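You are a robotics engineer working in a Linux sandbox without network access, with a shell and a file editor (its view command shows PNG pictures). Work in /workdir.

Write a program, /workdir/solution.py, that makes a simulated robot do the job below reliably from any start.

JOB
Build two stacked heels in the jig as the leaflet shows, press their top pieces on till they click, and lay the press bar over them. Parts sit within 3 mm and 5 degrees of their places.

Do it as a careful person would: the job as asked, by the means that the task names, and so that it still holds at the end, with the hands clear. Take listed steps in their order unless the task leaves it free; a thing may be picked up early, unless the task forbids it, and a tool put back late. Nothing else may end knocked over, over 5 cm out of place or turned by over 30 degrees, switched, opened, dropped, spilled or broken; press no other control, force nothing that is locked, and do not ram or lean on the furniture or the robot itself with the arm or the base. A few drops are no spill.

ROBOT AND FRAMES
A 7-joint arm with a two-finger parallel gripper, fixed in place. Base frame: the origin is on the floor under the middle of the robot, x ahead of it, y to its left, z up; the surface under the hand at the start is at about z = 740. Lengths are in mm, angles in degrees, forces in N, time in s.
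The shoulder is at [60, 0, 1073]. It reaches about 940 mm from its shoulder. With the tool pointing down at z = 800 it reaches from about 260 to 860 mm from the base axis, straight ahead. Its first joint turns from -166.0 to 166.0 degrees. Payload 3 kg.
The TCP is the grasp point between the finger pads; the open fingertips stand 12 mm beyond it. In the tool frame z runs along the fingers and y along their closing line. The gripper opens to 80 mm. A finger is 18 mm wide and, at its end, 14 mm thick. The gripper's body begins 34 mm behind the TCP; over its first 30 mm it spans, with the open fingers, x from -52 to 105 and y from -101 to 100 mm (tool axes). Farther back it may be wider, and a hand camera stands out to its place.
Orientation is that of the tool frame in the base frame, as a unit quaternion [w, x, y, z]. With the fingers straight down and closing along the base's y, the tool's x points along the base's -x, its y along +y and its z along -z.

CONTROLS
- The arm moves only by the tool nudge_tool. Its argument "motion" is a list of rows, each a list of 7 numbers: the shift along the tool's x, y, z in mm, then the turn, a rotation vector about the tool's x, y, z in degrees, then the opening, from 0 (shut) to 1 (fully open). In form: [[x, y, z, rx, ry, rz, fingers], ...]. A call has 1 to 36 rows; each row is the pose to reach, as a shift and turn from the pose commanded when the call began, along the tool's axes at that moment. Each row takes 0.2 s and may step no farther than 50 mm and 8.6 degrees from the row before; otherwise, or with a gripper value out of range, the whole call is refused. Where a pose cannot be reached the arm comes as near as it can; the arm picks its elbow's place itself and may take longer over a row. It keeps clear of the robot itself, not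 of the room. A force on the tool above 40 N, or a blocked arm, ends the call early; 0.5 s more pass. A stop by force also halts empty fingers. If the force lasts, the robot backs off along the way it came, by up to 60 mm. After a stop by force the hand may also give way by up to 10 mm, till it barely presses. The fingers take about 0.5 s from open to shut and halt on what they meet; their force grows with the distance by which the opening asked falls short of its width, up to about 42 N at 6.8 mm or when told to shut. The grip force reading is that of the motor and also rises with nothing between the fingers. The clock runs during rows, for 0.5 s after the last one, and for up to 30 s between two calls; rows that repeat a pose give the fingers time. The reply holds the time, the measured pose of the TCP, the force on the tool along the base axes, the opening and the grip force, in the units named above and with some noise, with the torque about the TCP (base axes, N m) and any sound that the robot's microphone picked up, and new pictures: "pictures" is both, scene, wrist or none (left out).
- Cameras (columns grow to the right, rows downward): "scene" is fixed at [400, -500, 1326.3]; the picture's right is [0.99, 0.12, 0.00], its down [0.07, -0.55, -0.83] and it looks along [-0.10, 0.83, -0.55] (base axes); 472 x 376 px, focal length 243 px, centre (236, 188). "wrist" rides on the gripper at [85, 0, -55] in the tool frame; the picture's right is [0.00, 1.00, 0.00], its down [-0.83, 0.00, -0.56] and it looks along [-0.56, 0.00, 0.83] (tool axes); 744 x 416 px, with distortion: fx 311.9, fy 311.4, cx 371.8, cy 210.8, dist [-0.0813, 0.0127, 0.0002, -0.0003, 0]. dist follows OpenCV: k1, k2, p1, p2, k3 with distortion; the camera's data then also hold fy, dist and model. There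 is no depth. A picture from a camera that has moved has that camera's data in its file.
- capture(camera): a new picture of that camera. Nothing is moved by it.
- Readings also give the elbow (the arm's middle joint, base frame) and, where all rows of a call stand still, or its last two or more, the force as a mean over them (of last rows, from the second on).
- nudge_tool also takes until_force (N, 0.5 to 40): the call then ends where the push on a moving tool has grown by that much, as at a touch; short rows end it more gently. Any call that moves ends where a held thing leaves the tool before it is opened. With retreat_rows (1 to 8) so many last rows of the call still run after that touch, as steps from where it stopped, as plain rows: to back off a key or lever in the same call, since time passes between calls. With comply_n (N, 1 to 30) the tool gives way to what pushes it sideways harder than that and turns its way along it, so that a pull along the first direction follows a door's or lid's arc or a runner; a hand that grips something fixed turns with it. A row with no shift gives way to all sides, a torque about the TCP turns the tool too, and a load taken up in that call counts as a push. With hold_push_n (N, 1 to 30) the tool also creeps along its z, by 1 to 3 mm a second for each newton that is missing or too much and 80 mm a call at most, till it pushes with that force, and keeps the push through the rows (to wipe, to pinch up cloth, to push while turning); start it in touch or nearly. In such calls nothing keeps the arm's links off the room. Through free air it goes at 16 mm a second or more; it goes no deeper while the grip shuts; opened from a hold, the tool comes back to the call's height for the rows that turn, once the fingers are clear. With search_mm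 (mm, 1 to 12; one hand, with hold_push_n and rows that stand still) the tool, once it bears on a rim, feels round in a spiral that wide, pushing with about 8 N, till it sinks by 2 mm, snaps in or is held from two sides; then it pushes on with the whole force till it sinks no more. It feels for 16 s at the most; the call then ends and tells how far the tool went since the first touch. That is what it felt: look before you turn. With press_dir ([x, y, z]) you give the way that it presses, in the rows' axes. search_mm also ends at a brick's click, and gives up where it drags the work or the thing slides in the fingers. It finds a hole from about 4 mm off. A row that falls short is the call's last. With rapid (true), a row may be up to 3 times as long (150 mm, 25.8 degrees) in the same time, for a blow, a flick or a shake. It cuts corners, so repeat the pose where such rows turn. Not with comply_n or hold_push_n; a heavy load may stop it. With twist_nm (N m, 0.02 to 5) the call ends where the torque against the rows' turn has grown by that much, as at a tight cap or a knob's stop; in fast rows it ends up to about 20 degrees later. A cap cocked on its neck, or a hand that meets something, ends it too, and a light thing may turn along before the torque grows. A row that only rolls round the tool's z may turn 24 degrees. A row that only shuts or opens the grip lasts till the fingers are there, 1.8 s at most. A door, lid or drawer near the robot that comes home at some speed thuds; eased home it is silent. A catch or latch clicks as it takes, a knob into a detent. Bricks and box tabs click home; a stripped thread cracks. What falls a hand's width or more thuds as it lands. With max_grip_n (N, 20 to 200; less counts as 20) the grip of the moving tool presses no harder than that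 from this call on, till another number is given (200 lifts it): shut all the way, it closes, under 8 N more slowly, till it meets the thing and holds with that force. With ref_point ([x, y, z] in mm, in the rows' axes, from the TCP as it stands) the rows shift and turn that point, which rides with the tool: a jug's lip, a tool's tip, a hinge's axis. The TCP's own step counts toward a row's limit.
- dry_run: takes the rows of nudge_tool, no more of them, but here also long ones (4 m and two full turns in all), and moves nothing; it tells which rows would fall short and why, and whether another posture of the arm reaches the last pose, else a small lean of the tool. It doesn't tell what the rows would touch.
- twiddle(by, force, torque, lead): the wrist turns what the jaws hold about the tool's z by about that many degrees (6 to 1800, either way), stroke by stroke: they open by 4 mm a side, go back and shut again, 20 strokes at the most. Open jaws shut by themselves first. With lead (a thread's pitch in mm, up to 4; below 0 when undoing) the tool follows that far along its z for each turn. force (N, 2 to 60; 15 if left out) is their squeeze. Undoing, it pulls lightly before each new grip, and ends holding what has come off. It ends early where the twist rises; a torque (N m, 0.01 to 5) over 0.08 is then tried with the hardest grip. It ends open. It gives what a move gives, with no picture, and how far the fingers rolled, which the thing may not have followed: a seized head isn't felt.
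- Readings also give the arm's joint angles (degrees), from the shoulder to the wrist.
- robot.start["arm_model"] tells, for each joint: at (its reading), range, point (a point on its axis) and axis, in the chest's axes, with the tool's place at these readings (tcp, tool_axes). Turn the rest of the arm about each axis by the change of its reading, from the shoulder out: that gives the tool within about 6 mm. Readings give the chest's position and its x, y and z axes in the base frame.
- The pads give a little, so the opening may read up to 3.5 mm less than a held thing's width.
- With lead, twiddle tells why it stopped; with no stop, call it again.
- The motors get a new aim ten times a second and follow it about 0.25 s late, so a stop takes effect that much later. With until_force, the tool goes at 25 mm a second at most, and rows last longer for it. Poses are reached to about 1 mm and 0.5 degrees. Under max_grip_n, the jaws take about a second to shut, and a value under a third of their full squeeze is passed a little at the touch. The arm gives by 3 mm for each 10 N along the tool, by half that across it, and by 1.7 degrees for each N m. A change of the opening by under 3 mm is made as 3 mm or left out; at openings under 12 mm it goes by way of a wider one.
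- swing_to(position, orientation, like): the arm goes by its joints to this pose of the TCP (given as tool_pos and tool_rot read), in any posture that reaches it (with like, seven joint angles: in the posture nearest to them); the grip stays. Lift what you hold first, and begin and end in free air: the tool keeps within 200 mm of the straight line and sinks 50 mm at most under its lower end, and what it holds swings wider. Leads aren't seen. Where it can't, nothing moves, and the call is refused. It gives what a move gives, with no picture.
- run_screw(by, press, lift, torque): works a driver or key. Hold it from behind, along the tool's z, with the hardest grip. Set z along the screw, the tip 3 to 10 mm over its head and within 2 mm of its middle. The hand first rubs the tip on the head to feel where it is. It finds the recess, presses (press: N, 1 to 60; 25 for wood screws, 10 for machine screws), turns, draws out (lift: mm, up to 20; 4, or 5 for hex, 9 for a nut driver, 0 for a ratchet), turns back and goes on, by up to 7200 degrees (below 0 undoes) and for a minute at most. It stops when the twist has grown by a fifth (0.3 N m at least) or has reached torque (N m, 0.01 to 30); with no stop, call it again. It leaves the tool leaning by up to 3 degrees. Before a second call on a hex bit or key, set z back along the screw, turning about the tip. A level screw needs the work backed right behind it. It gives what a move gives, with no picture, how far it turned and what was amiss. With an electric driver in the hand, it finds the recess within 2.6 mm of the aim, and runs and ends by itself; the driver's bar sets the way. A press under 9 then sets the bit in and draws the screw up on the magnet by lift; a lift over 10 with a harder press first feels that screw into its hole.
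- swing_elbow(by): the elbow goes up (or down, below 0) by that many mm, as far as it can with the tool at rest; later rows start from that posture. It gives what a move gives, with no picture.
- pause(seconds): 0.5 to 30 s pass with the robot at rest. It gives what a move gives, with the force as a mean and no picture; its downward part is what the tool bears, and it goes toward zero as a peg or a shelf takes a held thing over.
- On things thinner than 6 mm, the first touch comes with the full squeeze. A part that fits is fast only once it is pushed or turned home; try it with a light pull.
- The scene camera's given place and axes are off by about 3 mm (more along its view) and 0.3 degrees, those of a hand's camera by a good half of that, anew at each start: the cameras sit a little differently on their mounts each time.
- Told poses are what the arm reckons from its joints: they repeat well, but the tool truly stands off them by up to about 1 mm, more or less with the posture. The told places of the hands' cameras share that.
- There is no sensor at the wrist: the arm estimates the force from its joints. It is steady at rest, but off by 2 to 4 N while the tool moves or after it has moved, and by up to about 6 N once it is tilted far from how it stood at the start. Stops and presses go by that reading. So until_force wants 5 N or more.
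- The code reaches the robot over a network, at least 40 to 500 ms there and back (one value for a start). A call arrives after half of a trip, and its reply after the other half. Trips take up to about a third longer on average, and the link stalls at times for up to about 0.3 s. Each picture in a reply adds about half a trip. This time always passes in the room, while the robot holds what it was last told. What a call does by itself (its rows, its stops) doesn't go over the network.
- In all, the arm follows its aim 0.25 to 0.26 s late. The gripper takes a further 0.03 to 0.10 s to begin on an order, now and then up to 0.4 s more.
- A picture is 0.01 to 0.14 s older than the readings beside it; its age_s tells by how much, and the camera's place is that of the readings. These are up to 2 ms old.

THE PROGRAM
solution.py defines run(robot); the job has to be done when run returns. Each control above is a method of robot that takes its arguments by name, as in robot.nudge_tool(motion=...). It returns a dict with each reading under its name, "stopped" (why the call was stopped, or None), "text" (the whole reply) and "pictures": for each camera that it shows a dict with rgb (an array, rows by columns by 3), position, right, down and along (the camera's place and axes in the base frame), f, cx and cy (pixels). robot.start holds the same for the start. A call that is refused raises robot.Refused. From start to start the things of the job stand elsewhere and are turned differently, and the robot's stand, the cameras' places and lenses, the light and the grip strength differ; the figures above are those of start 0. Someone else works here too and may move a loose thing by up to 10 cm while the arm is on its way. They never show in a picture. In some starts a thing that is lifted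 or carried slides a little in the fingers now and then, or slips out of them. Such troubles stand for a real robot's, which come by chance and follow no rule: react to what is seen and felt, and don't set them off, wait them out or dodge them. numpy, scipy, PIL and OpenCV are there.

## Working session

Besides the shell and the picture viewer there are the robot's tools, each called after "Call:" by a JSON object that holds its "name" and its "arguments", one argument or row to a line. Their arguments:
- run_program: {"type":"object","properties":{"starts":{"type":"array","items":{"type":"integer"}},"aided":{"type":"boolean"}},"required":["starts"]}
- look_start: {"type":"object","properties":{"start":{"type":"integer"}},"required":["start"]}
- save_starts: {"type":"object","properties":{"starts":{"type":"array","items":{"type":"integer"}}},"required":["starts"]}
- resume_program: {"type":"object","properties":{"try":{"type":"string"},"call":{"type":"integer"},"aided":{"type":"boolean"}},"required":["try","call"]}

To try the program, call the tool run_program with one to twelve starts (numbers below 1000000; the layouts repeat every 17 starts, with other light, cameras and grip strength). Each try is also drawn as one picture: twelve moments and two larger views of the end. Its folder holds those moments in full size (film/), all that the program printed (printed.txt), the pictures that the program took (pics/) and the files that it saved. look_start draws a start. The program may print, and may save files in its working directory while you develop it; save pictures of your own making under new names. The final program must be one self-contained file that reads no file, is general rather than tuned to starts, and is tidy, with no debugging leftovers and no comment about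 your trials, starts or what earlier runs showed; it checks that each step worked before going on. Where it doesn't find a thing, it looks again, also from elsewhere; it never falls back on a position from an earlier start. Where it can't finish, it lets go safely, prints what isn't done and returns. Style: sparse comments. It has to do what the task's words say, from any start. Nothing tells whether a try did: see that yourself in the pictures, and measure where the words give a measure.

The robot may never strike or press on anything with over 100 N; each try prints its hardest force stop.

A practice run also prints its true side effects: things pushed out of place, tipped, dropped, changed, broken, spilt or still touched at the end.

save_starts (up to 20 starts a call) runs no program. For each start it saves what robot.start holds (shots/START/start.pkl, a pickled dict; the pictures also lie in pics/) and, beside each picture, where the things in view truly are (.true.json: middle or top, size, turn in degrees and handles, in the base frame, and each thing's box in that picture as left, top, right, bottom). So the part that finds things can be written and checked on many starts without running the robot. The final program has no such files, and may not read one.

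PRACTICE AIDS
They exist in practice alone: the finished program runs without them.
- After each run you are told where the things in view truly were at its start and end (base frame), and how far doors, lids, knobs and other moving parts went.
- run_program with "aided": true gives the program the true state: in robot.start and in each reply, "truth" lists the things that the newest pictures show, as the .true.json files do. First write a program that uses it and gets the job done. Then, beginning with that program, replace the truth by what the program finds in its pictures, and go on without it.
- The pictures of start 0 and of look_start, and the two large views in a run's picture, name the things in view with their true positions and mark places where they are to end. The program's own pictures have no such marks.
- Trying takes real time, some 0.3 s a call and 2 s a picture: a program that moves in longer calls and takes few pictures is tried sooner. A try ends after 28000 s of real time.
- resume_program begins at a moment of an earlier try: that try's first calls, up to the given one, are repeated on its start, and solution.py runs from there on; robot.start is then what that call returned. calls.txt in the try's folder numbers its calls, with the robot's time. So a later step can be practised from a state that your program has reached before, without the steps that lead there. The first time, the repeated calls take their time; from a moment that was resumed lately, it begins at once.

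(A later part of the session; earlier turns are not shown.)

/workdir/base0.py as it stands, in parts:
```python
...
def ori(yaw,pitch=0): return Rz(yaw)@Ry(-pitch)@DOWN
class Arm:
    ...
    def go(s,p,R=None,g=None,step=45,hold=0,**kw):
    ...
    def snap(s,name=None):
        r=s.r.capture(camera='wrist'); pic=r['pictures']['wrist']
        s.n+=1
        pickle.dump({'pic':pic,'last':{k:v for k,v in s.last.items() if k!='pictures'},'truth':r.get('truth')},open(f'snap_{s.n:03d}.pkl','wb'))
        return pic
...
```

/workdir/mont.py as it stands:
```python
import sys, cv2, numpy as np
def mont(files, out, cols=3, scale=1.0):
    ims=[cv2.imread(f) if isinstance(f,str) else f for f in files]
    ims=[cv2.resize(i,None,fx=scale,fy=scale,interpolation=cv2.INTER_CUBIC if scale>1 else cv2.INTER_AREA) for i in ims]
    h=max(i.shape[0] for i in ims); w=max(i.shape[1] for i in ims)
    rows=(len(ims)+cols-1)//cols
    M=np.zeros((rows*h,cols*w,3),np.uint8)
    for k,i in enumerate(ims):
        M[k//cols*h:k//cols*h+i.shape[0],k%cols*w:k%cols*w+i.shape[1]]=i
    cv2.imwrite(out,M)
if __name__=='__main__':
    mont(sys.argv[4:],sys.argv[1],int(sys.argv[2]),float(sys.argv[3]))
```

View /workdir/m1.png

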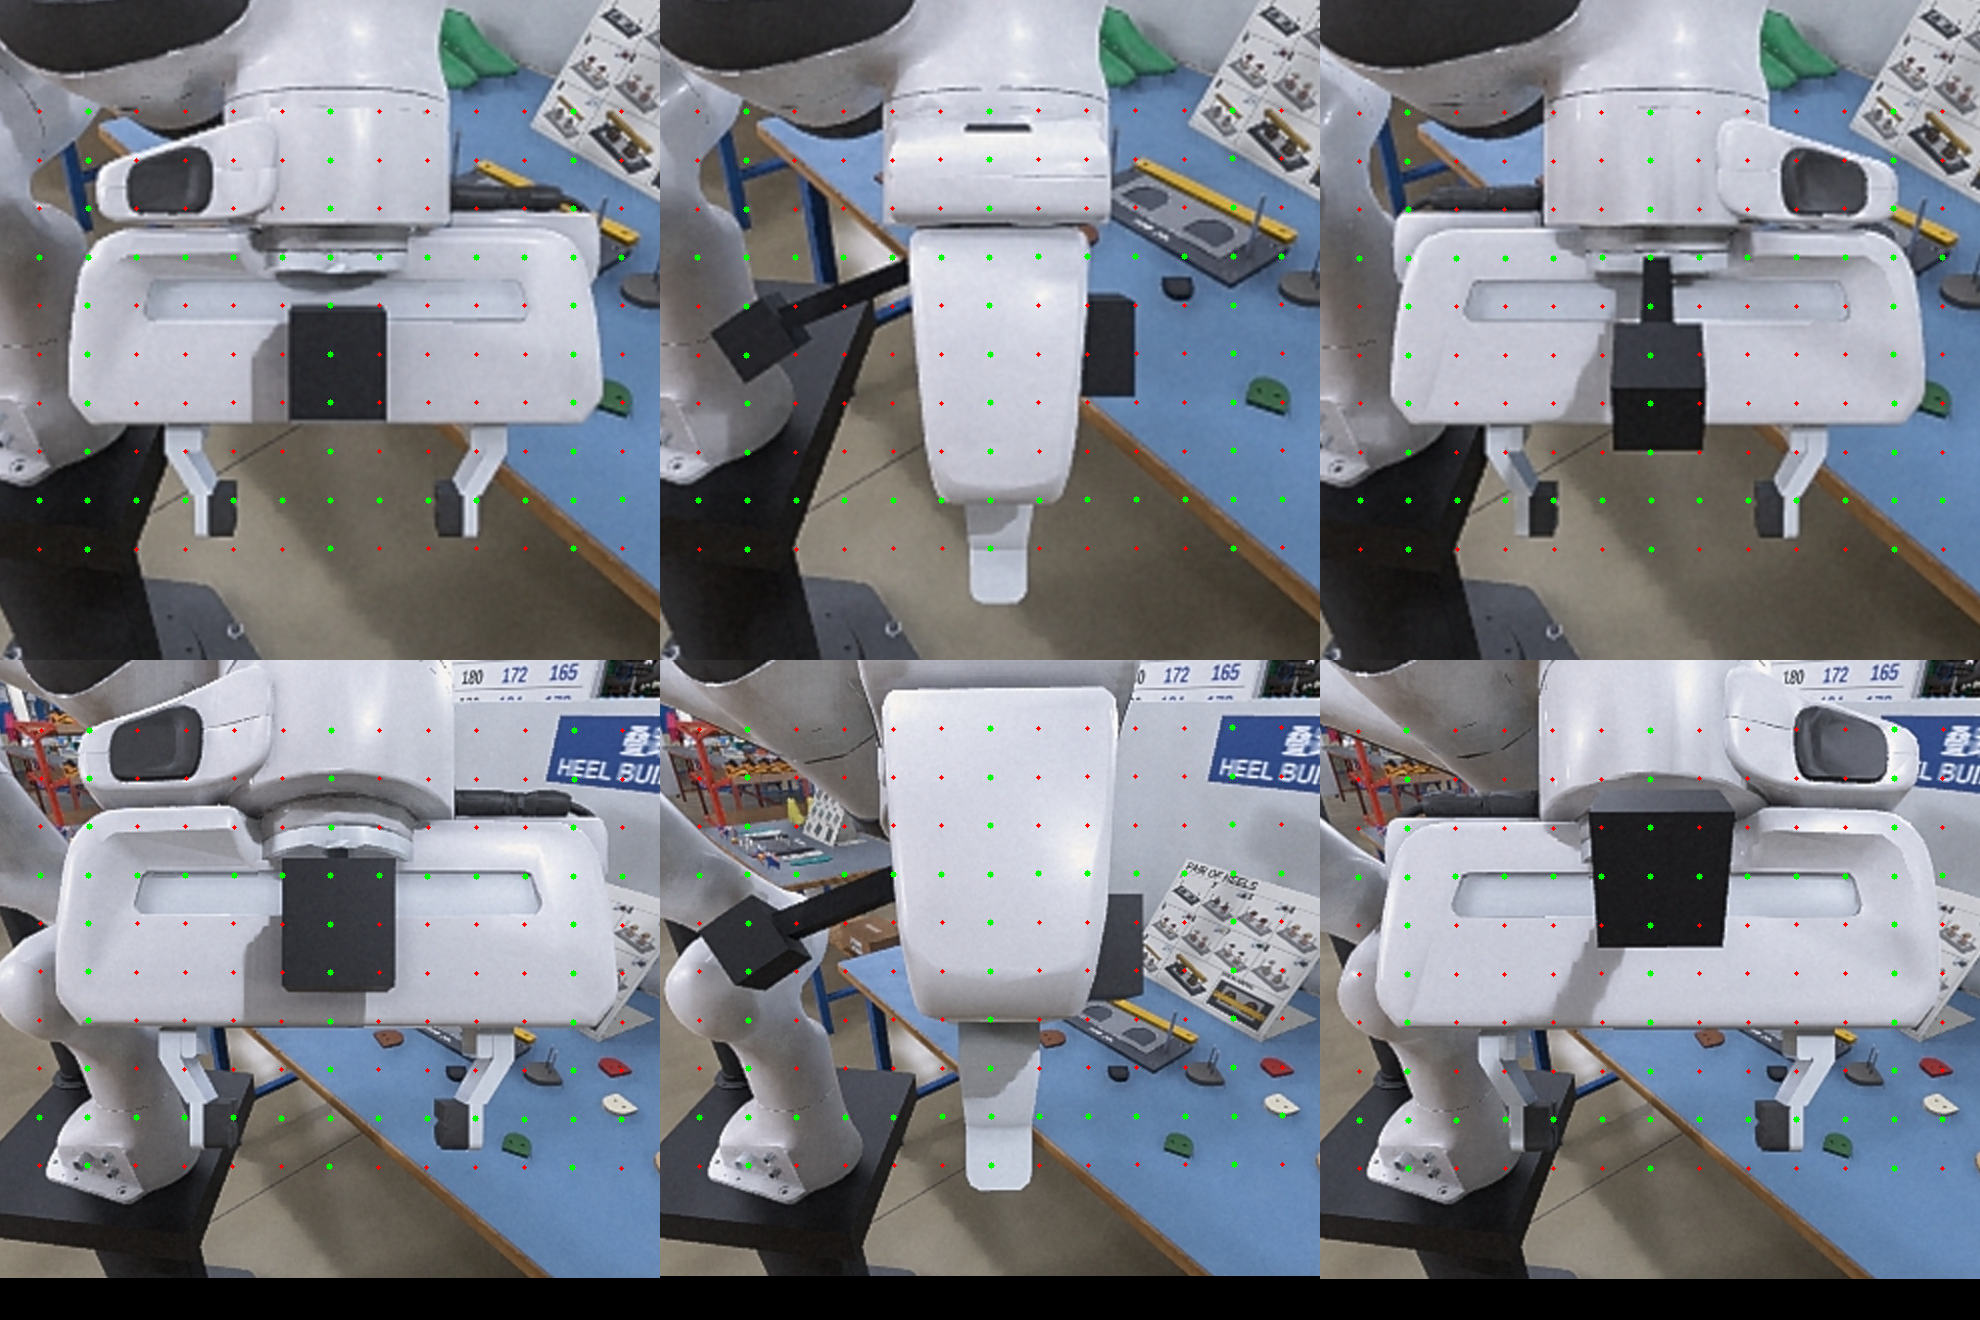

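```bash
cd /workdir; cat > vis0.py <<'E'
import numpy as np, cv2, pickle, glob
from scipy.spatial.transform import Rotation as Rot
from scipy.optimize import least_squares
from scipy.ndimage import map_coordinates, gaussian_filter1d
from mont import mont
class View:
    def __init__(s,pic):
        s.rgb=pic['rgb']; s.img=cv2.GaussianBlur(pic['rgb'].astype(np.float32),(0,0),0.6)
        s.R0=Rot.from_matrix(np.stack([pic['right'],pic['down'],pic['along']],1)).as_matrix(); s.p0=np.array(pic['position'],float)
        s.K=np.array([[pic['f'],0,pic['cx']],[0,pic.get('fy',pic['f']),pic['cy']],[0,0,1]]); s.d=np.array(pic.get('dist',np.zeros(5)),float)
        s.adjust(np.zeros(6))
    def adjust(s,m):
        s.p=s.p0+s.R0@m[:3]; s.R=s.R0@Rot.from_rotvec(m[3:],degrees=True).as_matrix()
    def project(s,P):
        Q=(np.asarray(P,float)-s.p)@s.R; z=np.maximum(Q[...,2],1); x=Q[...,0]/z; y=Q[...,1]/z
        r=x*x+y*y;k1,k2,p1,p2,k3=s.d; c=1+r*(k1+r*(k2+r*k3))
        return np.stack([s.K[0,2]+s.K[0,0]*(x*c+2*p1*x*y+p2*(r+2*x*x)),s.K[1,2]+s.K[1,1]*(y*c+p1*(r+2*y*y)+2*p2*x*y)],-1)
    def rays(s,uv):
        n=cv2.undistortPointsIter(np.asarray(uv,float).reshape(-1,1,2),s.K,s.d,None,None,(1,20,0)).reshape(-1,2)
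        return np.c_[n,np.ones(len(n))]@s.R.T
    def plane(s,uv,z):
        r=s.rays(uv); return s.p+r*((z-s.p[2])/r[:,2:])
    def ortho(s,c,yaw,z,w,h,res):
        u,v=np.meshgrid(np.arange(-w/2,w/2,res),-np.arange(-h/2,h/2,res)); a=np.radians(yaw)
        P=np.stack([c[0]+u*np.cos(a)-v*np.sin(a),c[1]+u*np.sin(a)+v*np.cos(a),u*0+z],-1)
        uv=s.project(P).astype(np.float32)
        return cv2.remap(s.rgb,uv[...,0],uv[...,1],cv2.INTER_CUBIC)
def load(d): return [View(pickle.load(open(f,'rb'))['pic']) for f in sorted(glob.glob(d+'/snap*.pkl'))]
def tri(obs):
    A=np.zeros((3,3));b=np.zeros(3)
    for v,uv in obs:
        r=v.rays([uv])[0];r/=np.linalg.norm(r);M=np.eye(3)-np.outer(r,r);A+=M;b+=M@v.p
    P=np.linalg.solve(A,b); return P.round(1),[ (v.project(P)-uv).round(1) for v,uv in obs]
E
cat > g.py <<'E'
from vis0 import *
V=load('runs/003_start3')
def m(k,x,y): # montage coords -> px
    return V[k],np.array([743-((x%1004+.5)/1.35-.5),415-((y%562+.5)/1.35-.5)])
print('postL',tri([m(7,1188,263),m(9,1463,823),m(6,305,270),m(14,282,1304),m(12,454,723)]))
print('postR',tri([m(7,1866,265),m(8,599,827),m(6,724,270),m(14,761,1305),m(11,1605,162)]))
print('plate FL',tri([m(7,1340,326),m(9,1514,888),m(10,311,359),m(14,328,1492)]))
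print('plate FR',tri([m(7,1699,325),m(8,525,890),m(10,731,358),m(14,714,1492)]))
print('plate BL',tri([m(7,1341,170),m(9,1514,730),m(10,345,222),m(14,361,1414)]))
print('base FL',tri([m(7,1281,365),m(9,1447,929),m(10,226,410),m(14,238,1532)]))
print('base FR',tri([m(7,1757,365),m(8,591,931),m(10,816,408),m(14,805,1531)]))
print('base BL',tri([m(7,1281,157),m(9,1447,713),m(10,296,215),m(14,329,1413)]))
print('pin',tri([m(7,1787,485),m(8,580,1054),m(11,1631,521),m(15,1479,1404)]))
print('pin',tri([m(7,1822,479),m(8,619,1050),m(11,1687,512),m(15,1524,1401)]))
print('seat c',tri([m(8,529,978),m(13,1427,849),m(15,1440,1486)]))
print('seat c',tri([m(8,626,976),m(13,1565,838),m(15,1558,1481)]))
print('leaf BL',tri([m(0,203,479),m(2,314,1106),m(3,1292,1005),m(4,108,1558),m(14,324,1345)]))
print('leaf BR',tri([m(0,797,463),m(1,1690,521),m(4,885,1540),m(5,1717,1544),m(14,680,1343)]))
print('leaf 2top',tri([m(0,498,44),m(2,722,585),m(14,499,1135)]))
V=load('runs/004_start0')
out=[]
for k,(c,y,z) in zip(range(10,30,3),[((352,509),-132,754),((134,492),-42,749),((226,446),-127,750),((258,558),-90,749),((155,633),-61,749),((407,576),34,749)]):
    for j in range(3):
        im=V[k+j].ortho(c,y,z,80,80,.25)[...,::-1].copy()
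        for a in range(0,321,40):
            for b in range(0,321,40): cv2.circle(im,(a,b),1,(0,255,255),-1)
        out.append(im)
mont(out,'m1.png',6,1)
E
python3 g.py
```

```text
postL (array([584.2, 175.6, 851.7]), [array([-1.9, -0.5]), array([ 0.3, -0.2]), array([-1.2,  0.7]), array([1.4, 1. ]), array([1.2, 0.1])])
postR (array([583.6, -75.3, 851.2]), [array([1.4, 0.3]), array([-0. , -0.3]), array([-0.5,  0.3]), array([-0.1,  0.8]), array([-0.1, -1. ])])
plate FL (array([550.3, 155.2, 756.5]), [array([-1.3, -0. ]), array([0. , 0.4]), array([ 0.8, -0.2]), array([0.7, 0.2])])
plate FR (array([550.1, -54.9, 756.1]), [array([ 0.2, -0.5]), array([-0.6,  0.4]), array([ 0.1, -0.3]), array([0.5, 0.4])])
plate BL (array([641.2, 157.7, 756.4]), [array([ 2. , -1.3]), array([ 3.3, -0.8]), array([1.8, 0.5]), array([-5.9,  0.1])])
base FL (array([525.3, 194.9, 750. ]), [array([-1.5, -0.1]), array([-0.1,  0.9]), array([ 0.9, -0.6]), array([1.2, 0.6])])
base FR (array([524.8, -94.3, 750.2]), [array([0.8, 0. ]), array([-0.1,  0.6]), array([-0.1, -0.9]), array([-0.8,  0.8])])
base BL (array([653.1, 194.4, 750.6]), [array([-2.1,  0.9]), array([-0.7, -0.7]), array([1.4, 0.7]), array([ 1.1, -0.2])])
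pin (array([477.2, -78.2, 805.6]), [array([0.1, 0.3]), array([-0.8, -0.6]), array([0.4, 0.5]), array([ 0.6, -0.3])])
pin (array([479.2, -96.2, 806. ]), [array([ 0.3, -0.1]), array([-0. , -0.3]), array([-0.2,  0.7]), array([-0. , -0.2])])
seat c (array([495.8, -56.6, 750.8]), [array([ 0.6, -0.5]), array([-0.9,  1.5]), array([ 0. , -0.9])])
seat c (array([ 497.9, -114.4,  753.6]), [array([0.4, 0.2]), array([-0.8, -0.7]), array([0.3, 0.6])])
leaf BL (array([828.9, 266.7, 747.7]), [array([0.3, 0.1]), array([-0.7, -0.5]), array([-0.6,  0.6]), array([-0.6, -0. ]), array([0.6, 0.1])])
leaf BR (array([ 842.8, -151.5,  744.9]), [array([ 0.6, -0.4]), array([-0.7,  0.2]), array([-0.3,  0.4]), array([ 0.5, -0.1]), array([-0.1,  0.1])])
leaf 2top (array([976.9,  62.5, 976.6]), [array([0.4, 0.4]), array([ 1.9, -2.3]), array([-0.6,  0.7])])
```

View /workdir/m1.png

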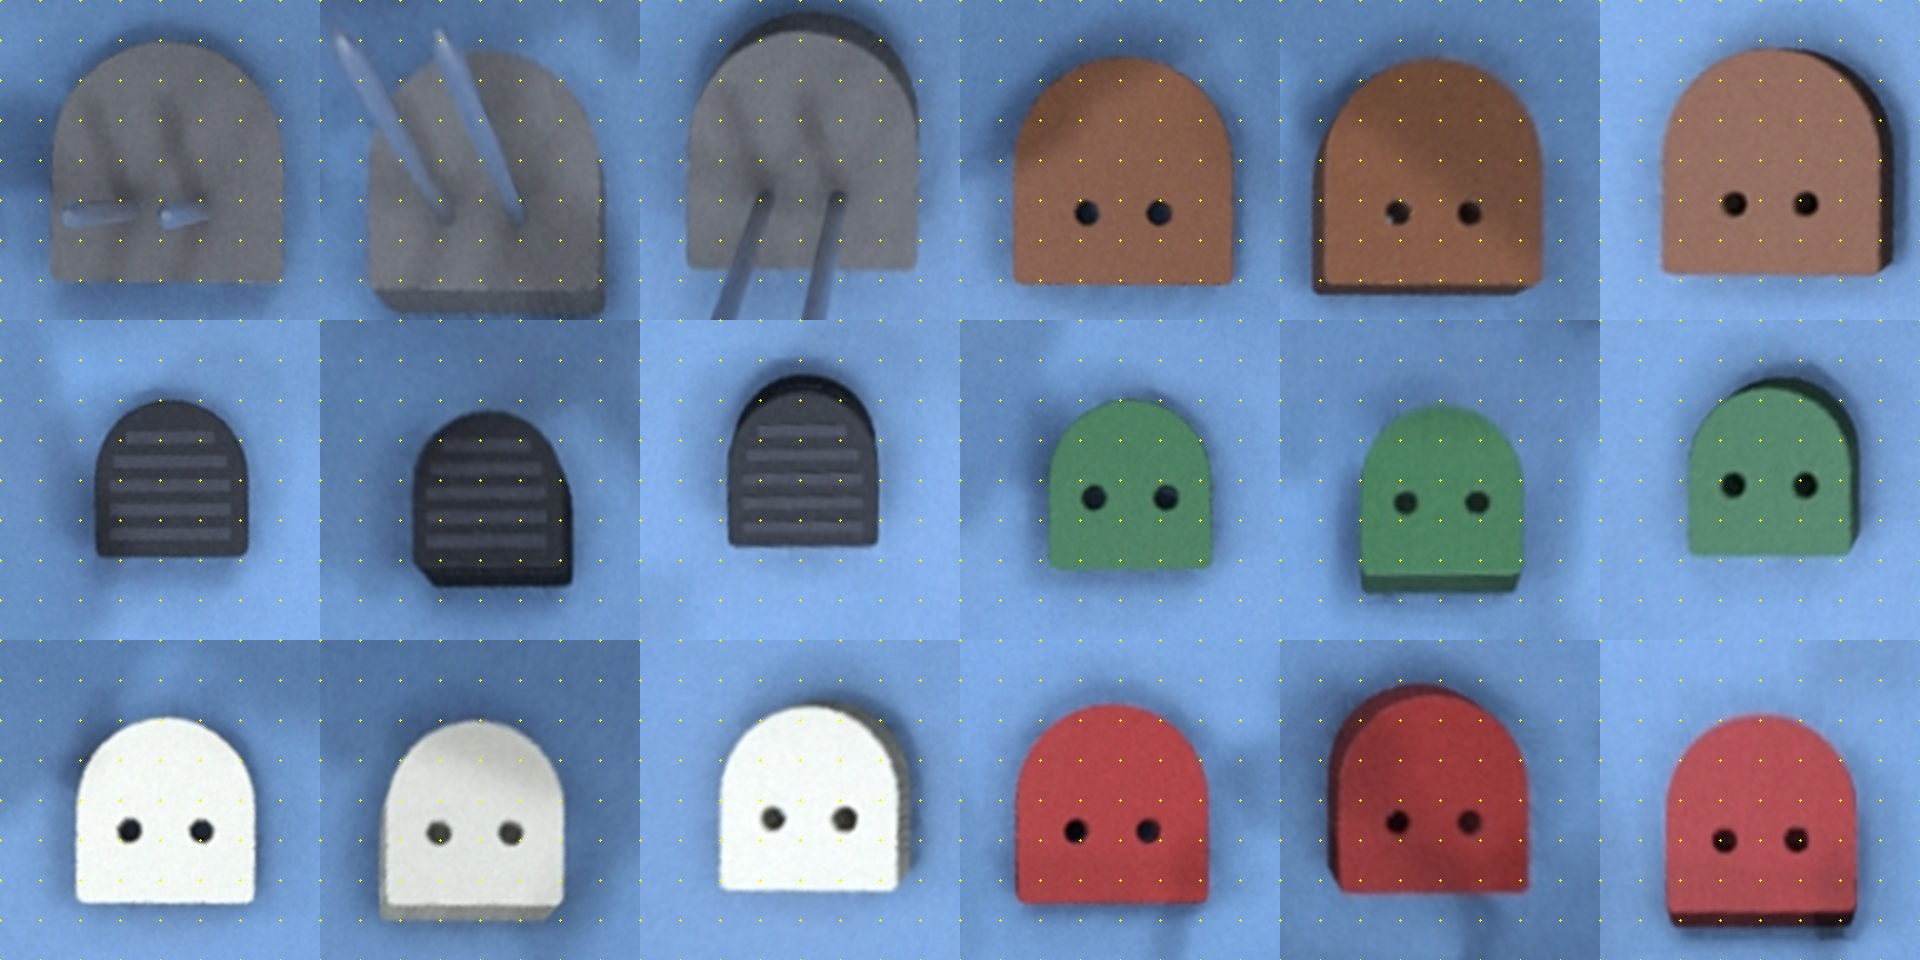

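```bash
cd /workdir; cat >> vis0.py <<'E'
def line(a,b,n,k,trim=3):
    a,b=np.array(a,float),np.array(b,float);L=np.linalg.norm(b-a);t=np.linspace(trim/L,1-trim/L,k)[:,None]
    return np.c_[a+(b-a)*t,np.tile(n,(k,1))]
def arc(c,r,a0,a1,k):
    a=np.radians(a0+(a1-a0)*(np.arange(k)+.5)/k);n=np.c_[np.cos(a),np.sin(a)];return np.c_[np.array(c)+r*n,n]
def dee(w,l,f=18):
    c=l-f-w/2
    return np.vstack([line((-w/2,-f),(w/2,-f),(0,-1),16),line((w/2,-f),(w/2,c+2),(1,0),8),arc((0,c),w/2,0,180,26),line((-w/2,c+2),(-w/2,-f),(-1,0),8)])
def rect(w,y0,y1,k=40,m=18,trim=4):
    return np.vstack([line((-w/2,y0),(w/2,y0),(0,-1),k,trim),line((w/2,y0),(w/2,y1),(1,0),m,trim),line((w/2,y1),(-w/2,y1),(0,1),k,trim),line((-w/2,y1),(-w/2,y0),(-1,0),m,trim)])
def place(o,z,pose):
    a=np.radians(pose[2]);R=np.array([[np.cos(a),-np.sin(a)],[np.sin(a),np.cos(a)]])
    return np.c_[o[:,:2]@R.T+pose[:2],np.full(len(o),z),o[:,2:]@R.T,np.zeros(len(o))]
def measure(v,E,w,pol=None):
    u=v.project(E[:,:3]);t=v.project(E[:,:3]+np.cross([0,0,1],E[:,3:])*.1)-u;t/=np.linalg.norm(t,axis=1)[:,None]
    n=np.c_[t[:,1],-t[:,0]];n*=np.sign(np.sum(n*(v.project(E[:,:3]+E[:,3:]*.1)-u),1))[:,None]
    s=np.arange(-w-1,w+1.01,.25)
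    prof=0
    for k in(-1,0,1):
        q=(u[:,None]+n[:,None]*s[None,:,None]+t[:,None]*k).astype(np.float32)
        prof=prof+cv2.remap(v.img,q[...,0],q[...,1],cv2.INTER_CUBIC)/3
    g=gaussian_filter1d(prof,2.5,axis=1,order=1)*4
    m=np.linalg.norm(g,axis=2) if pol is None else np.maximum(-g.sum(2)*np.reshape(pol,(-1,1)),0)/1.7
    i=np.argmax(m[:,4:-4],1)+4;r=np.arange(len(u));a,b,c=m[r,i-1],m[r,i],m[r,i+1]
    ok=(b>=a)&(b>=c)&(b>5)&(u[:,0]>8)&(u[:,0]<735)&(u[:,1]>8)&(u[:,1]<407)&~((u[:,1]>288)&(abs(u[:,0]-372)>100))
    off=s[i]+.125*(a-c)/np.minimum(a-2*b+c,-1e-6)
    return u+n*off[:,None],n,ok
E
cat > g.py <<'E'
from vis0 import *
np.set_printoptions(precision=2,suppress=True,linewidth=200)
for V,p0 in [(load('runs/003_start3')[6:15],[584,50,-90]),(load('runs/004_start0')[:10],None)]:
  if p0 is None:
    im=V[0].ortho((545,435),-44,756,400,300,.5)[...,::-1].copy(); cv2.imwrite('m1.png',im); mont([v.rgb[...,::-1] for v in V[:9]]+[im[100:500]],'m1.png',3,.85);break
  def model(x):
    pose=x[6:9];z,W,y0,y1,pw,pl,pf,ps=x[9:17]
    d=dee(pw,pl,pf)*[1,1,-1,-1]
    return place(np.vstack([rect(W,y0,y1),d+[ps,0,0,0],d-[ps,0,0,0]]),z,pose)
  x=np.r_[np.zeros(6),p0,756,210,-34,58,60,62,19,59]
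  for w in (5,3,2,2):
    M=[]
    for v in V: v.adjust(x[:6]);M.append(measure(v,model(x),w,1))
    def res(x,split=False):
        E=model(x);r=[]
        for v,(q,n,ok) in zip(V,M):
            v.adjust(x[:6]);r.append(np.sum((v.project(E[:,:3])-q)*n,1)[ok])
        return r if split else np.concatenate(r+[[(x[15]-19)*10],x[:3]/5,x[3:6]])
    x=least_squares(res,x,loss='cauchy',f_scale=.4).x
  print(x,[(len(r),round(np.median(abs(r))*1.48,2)) for r in res(x,1)])
E
python3 g.py
```

```text
[  0.92  -0.06   1.94   0.02  -0.18  -0.06 583.94  50.64 -90.11 755.66 210.25 -34.22  57.8   59.25  61.45  19.    58.01] [(232, np.float64(0.22)), (222, np.float64(0.3)), (222, np.float64(0.37)), (216, np.float64(0.25)), (232, np.float64(0.37)), (232, np.float64(0.31)), (232, np.float64(0.28)), (95, np.float64(0.59)), (229, np.float64(0.97))]
```

View /workdir/m1.png

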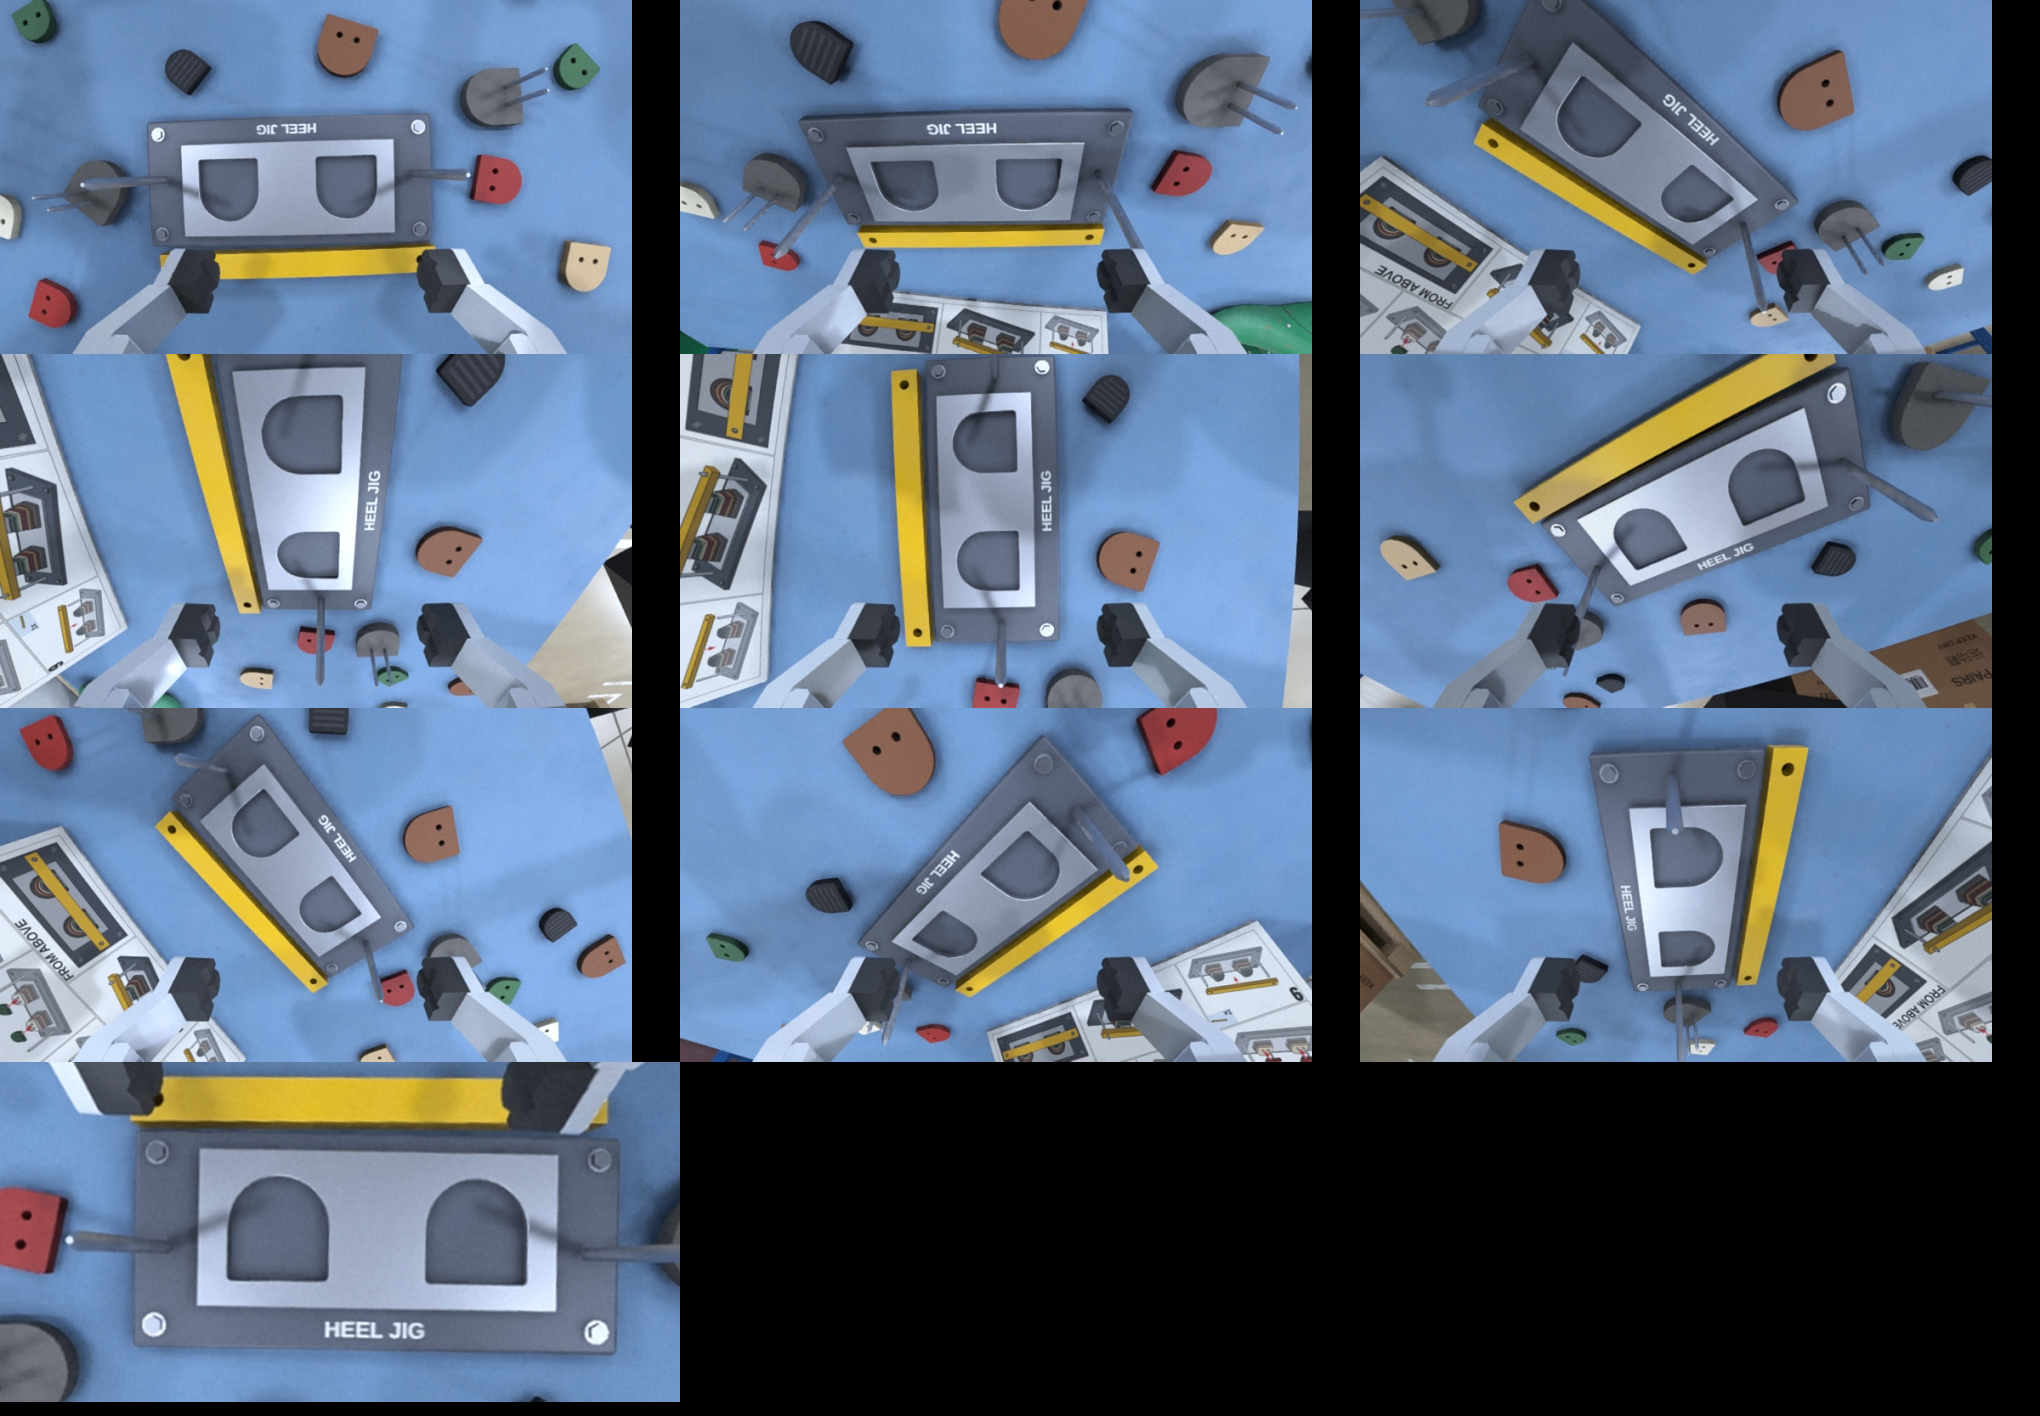

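```bash
cd /workdir; cat > g.py <<'E'
from vis0 import *
np.set_printoptions(precision=2,suppress=True,linewidth=200)
A=load('runs/004_start0');V=A[:10]
def model(x):
    pose=x[6:9];z,W,y0,y1,pw,pl,pf,ps=x[9:17]
    d=dee(pw,pl,pf)*[1,1,-1,-1]
    return place(np.vstack([rect(W,y0,y1),d+[ps,0,0,0],d-[ps,0,0,0]]),z,pose)
u,w=(377/.85-400)/2,-((1250-1062)/.85-200)/2;a=np.radians(-44)
x=np.r_[np.zeros(6),545+u*np.cos(a)-w*np.sin(a),435+u*np.sin(a)+w*np.cos(a),-45,756,210,-34,58,59.5,61.5,19,58]
for w in (8,5,3,2,2):
    M=[]
    for v in V: v.adjust(x[:6]);M.append(measure(v,model(x),w,1))
    def res(x,split=False):
        E=model(x);r=[]
        for v,(q,n,ok) in zip(V,M):
            v.adjust(x[:6]);r.append(np.sum((v.project(E[:,:3])-q)*n,1)[ok])
        return r if split else np.concatenate(r+[[(x[15]-19)*10],x[:3]/5,x[3:6]])
    x=least_squares(res,x,loss='cauchy',f_scale=w/5).x
print(x,[(len(r),float(round(np.median(abs(r))*1.48,2))) for r in res(x,1)])
for v,(q,n,ok) in zip(V,M):
    v.adjust(x[:6])
    def r1(d):
        y=x.copy();y[6:10]+=d;return np.sum((v.project(model(y)[:,:3])-q)*n,1)[ok]
    s=least_squares(r1,np.zeros(4),loss='cauchy',f_scale=.4);print(s.x,np.median(abs(s.fun))*1.48)
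for v in A: v.adjust(x[:6])
for k,(c,y,z,W,L) in zip(range(10,30,3),[((352,509),-132,754,58,60),((134,492),-42,749,55,57),((226,446),-127,750,38,39),((258,558),-90,749,41,43),((155,633),-61,749,44,46),((407,576),34,749,48,50),((403,721),-55,749,52,54)]):
  a=np.radians(y);o=18-L/2
  for v in A[k:k+3]:
    p=np.array([c[0]-o*np.sin(a),c[1]+o*np.cos(a),y,W,L,3.1,18,9]);p0=p.copy()
    def md(p):
        O=dee(p[3],p[4])
        if z==749: O=np.vstack([O,arc((p[7],p[6]-18),p[5],0,360,12),arc((-p[7],p[6]-18),p[5],0,360,12)])
        E=place(O,z,p[:3])
        if z!=749: E[np.sum((v.p-E[:,:3])*E[:,3:],1)>0,2]=740
        return E
    for w in (3,2,1.5):
        q,n,ok=measure(v,md(p),w)
        s=least_squares(lambda p:np.r_[np.sum((v.project(md(p)[:,:3])-q)*n,1)[ok],(p-p0)*.01],p,loss='cauchy',f_scale=.4);p=s.x
    print(W,p[:3]-p0[:3],p[3:],round(np.median(abs(s.fun))*1.48,2),ok.sum())
E
python3 g.py
```

```text
[  0.59   2.33   0.87   0.05  -0.18   0.63 554.62 413.37 -45.71 756.88 209.64 -34.08  57.61  59.09  61.44  19.    57.86] [(232, 0.26), (232, 0.36), (232, 0.28), (232, 0.32), (232, 0.24), (232, 0.32), (232, 0.2), (232, 0.22), (227, 0.26), (232, 0.2)]
[-0.11  0.18  0.07  0.38] 0.2011706844248116
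[ 0.08 -0.17  0.02 -0.17] 0.32312753036289177
[ 0.07 -0.09 -0.02 -0.08] 0.2572787539471582
[ 0.02  0.29 -0.04 -0.32] 0.15705677289332046
[-0.09 -0.12 -0.01  0.11] 0.1980608870172063
[-0.12 -0.07 -0.04  0.03] 0.20766528189201988
[ 0.08  0.05  0.03 -0.21] 0.19563199500766634
[-0.16  0.06  0.01  0.12] 0.23182594935950002
[-0.06 -0.07 -0.03  0.15] 0.2415881293737484
[ 0.07  0.13  0.02 -0.01] 0.18580257144356815
58 [-0.08  0.85 -1.1 ] [57.85 59.7   3.1  18.    9.  ] 0.23 58
58 [ 0.88 -0.14 -1.29] [57.68 59.28  3.1  18.    9.  ] 0.15 55
58 [ 0.29  0.21 -1.04] [57.99 59.28  3.1  18.    9.  ] 0.17 56
55 [-1.02 -0.21 -0.93] [54.85 56.95  3.01 17.92  9.  ] 0.13 82
55 [-0.73 -0.58 -0.92] [54.57 56.78  2.81 17.91  8.93] 0.1 82
55 [-0.75 -0.48 -0.93] [54.54 56.91  2.92 17.88  8.94] 0.14 82
38 [-0.64 -0.26 -0.51] [37.85 39.31  3.1  18.    9.  ] 0.08 58
38 [ 0.1  -0.69 -0.7 ] [37.48 38.62  3.1  18.    9.  ] 0.11 58
38 [-0.11 -0.48 -0.53] [37.91 38.71  3.1  18.    9.  ] 0.08 58
41 [-0.02 -0.44 -0.6 ] [41.19 42.75  3.05 17.89  8.99] 0.2 82
41 [ 0.23 -0.57 -0.34] [41.04 42.6   2.79 18.11  8.98] 0.1 82
41 [ 0.48 -0.35 -0.61] [40.84 42.16  2.98 17.79  9.02] 0.14 82
44 [-1.38 -0.14 -0.94] [44.36 46.08  2.84 17.97  8.99] 0.1 82
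44 [-1.12 -0.12 -0.96] [44.36 46.08  2.86 18.01  8.97] 0.09 82
44 [-0.99 -0.22 -1.05] [44.26 45.99  2.88 17.94  8.99] 0.09 82
48 [-0.3  -0.01 -0.7 ] [48.18 49.66  2.84 18.08  9.06] 0.1 82
48 [-0.03 -0.19 -0.49] [47.63 49.51  2.77 17.72  8.97] 0.13 82
48 [ 0.13 -0.39 -0.39] [47.83 49.38  2.95 17.98  9.  ] 0.09 82
52 [ 0.72 -0.25 -0.54] [51.21 53.16  2.78 17.92  9.02] 0.08 82
52 [ 0.91 -0.23 -0.64] [51.4  53.33  2.71 18.01  9.01] 0.08 82
52 [ 1.04 -0.89 -0.41] [51.24 53.08  2.68 17.86  8.95] 0.07 82
```

```bash
cd /workdir; cat base0.py > solution.py; cat >> solution.py <<'E'
def run(robot):
    a=Arm(robot)
    import builtins
    b=[t for t in robot.start['truth'] if t['name']=='press bar'][0]['centre']
    az0=math.degrees(math.atan2(b[1],b[0]-60))
    out=[]
    for r,z,d in [(620,1040,x) for x in (-50,-30,-10,10,30,50)]+[(430,1060,x) for x in (45,15,-15,-45)]:
        az=az0+d
        a.go([60+r*math.cos(math.radians(az)),r*math.sin(math.radians(az)),z],ori(az,-18),hold=2); a.snap()
    print('\n'*1500)
E
```

```text
(no output)
```

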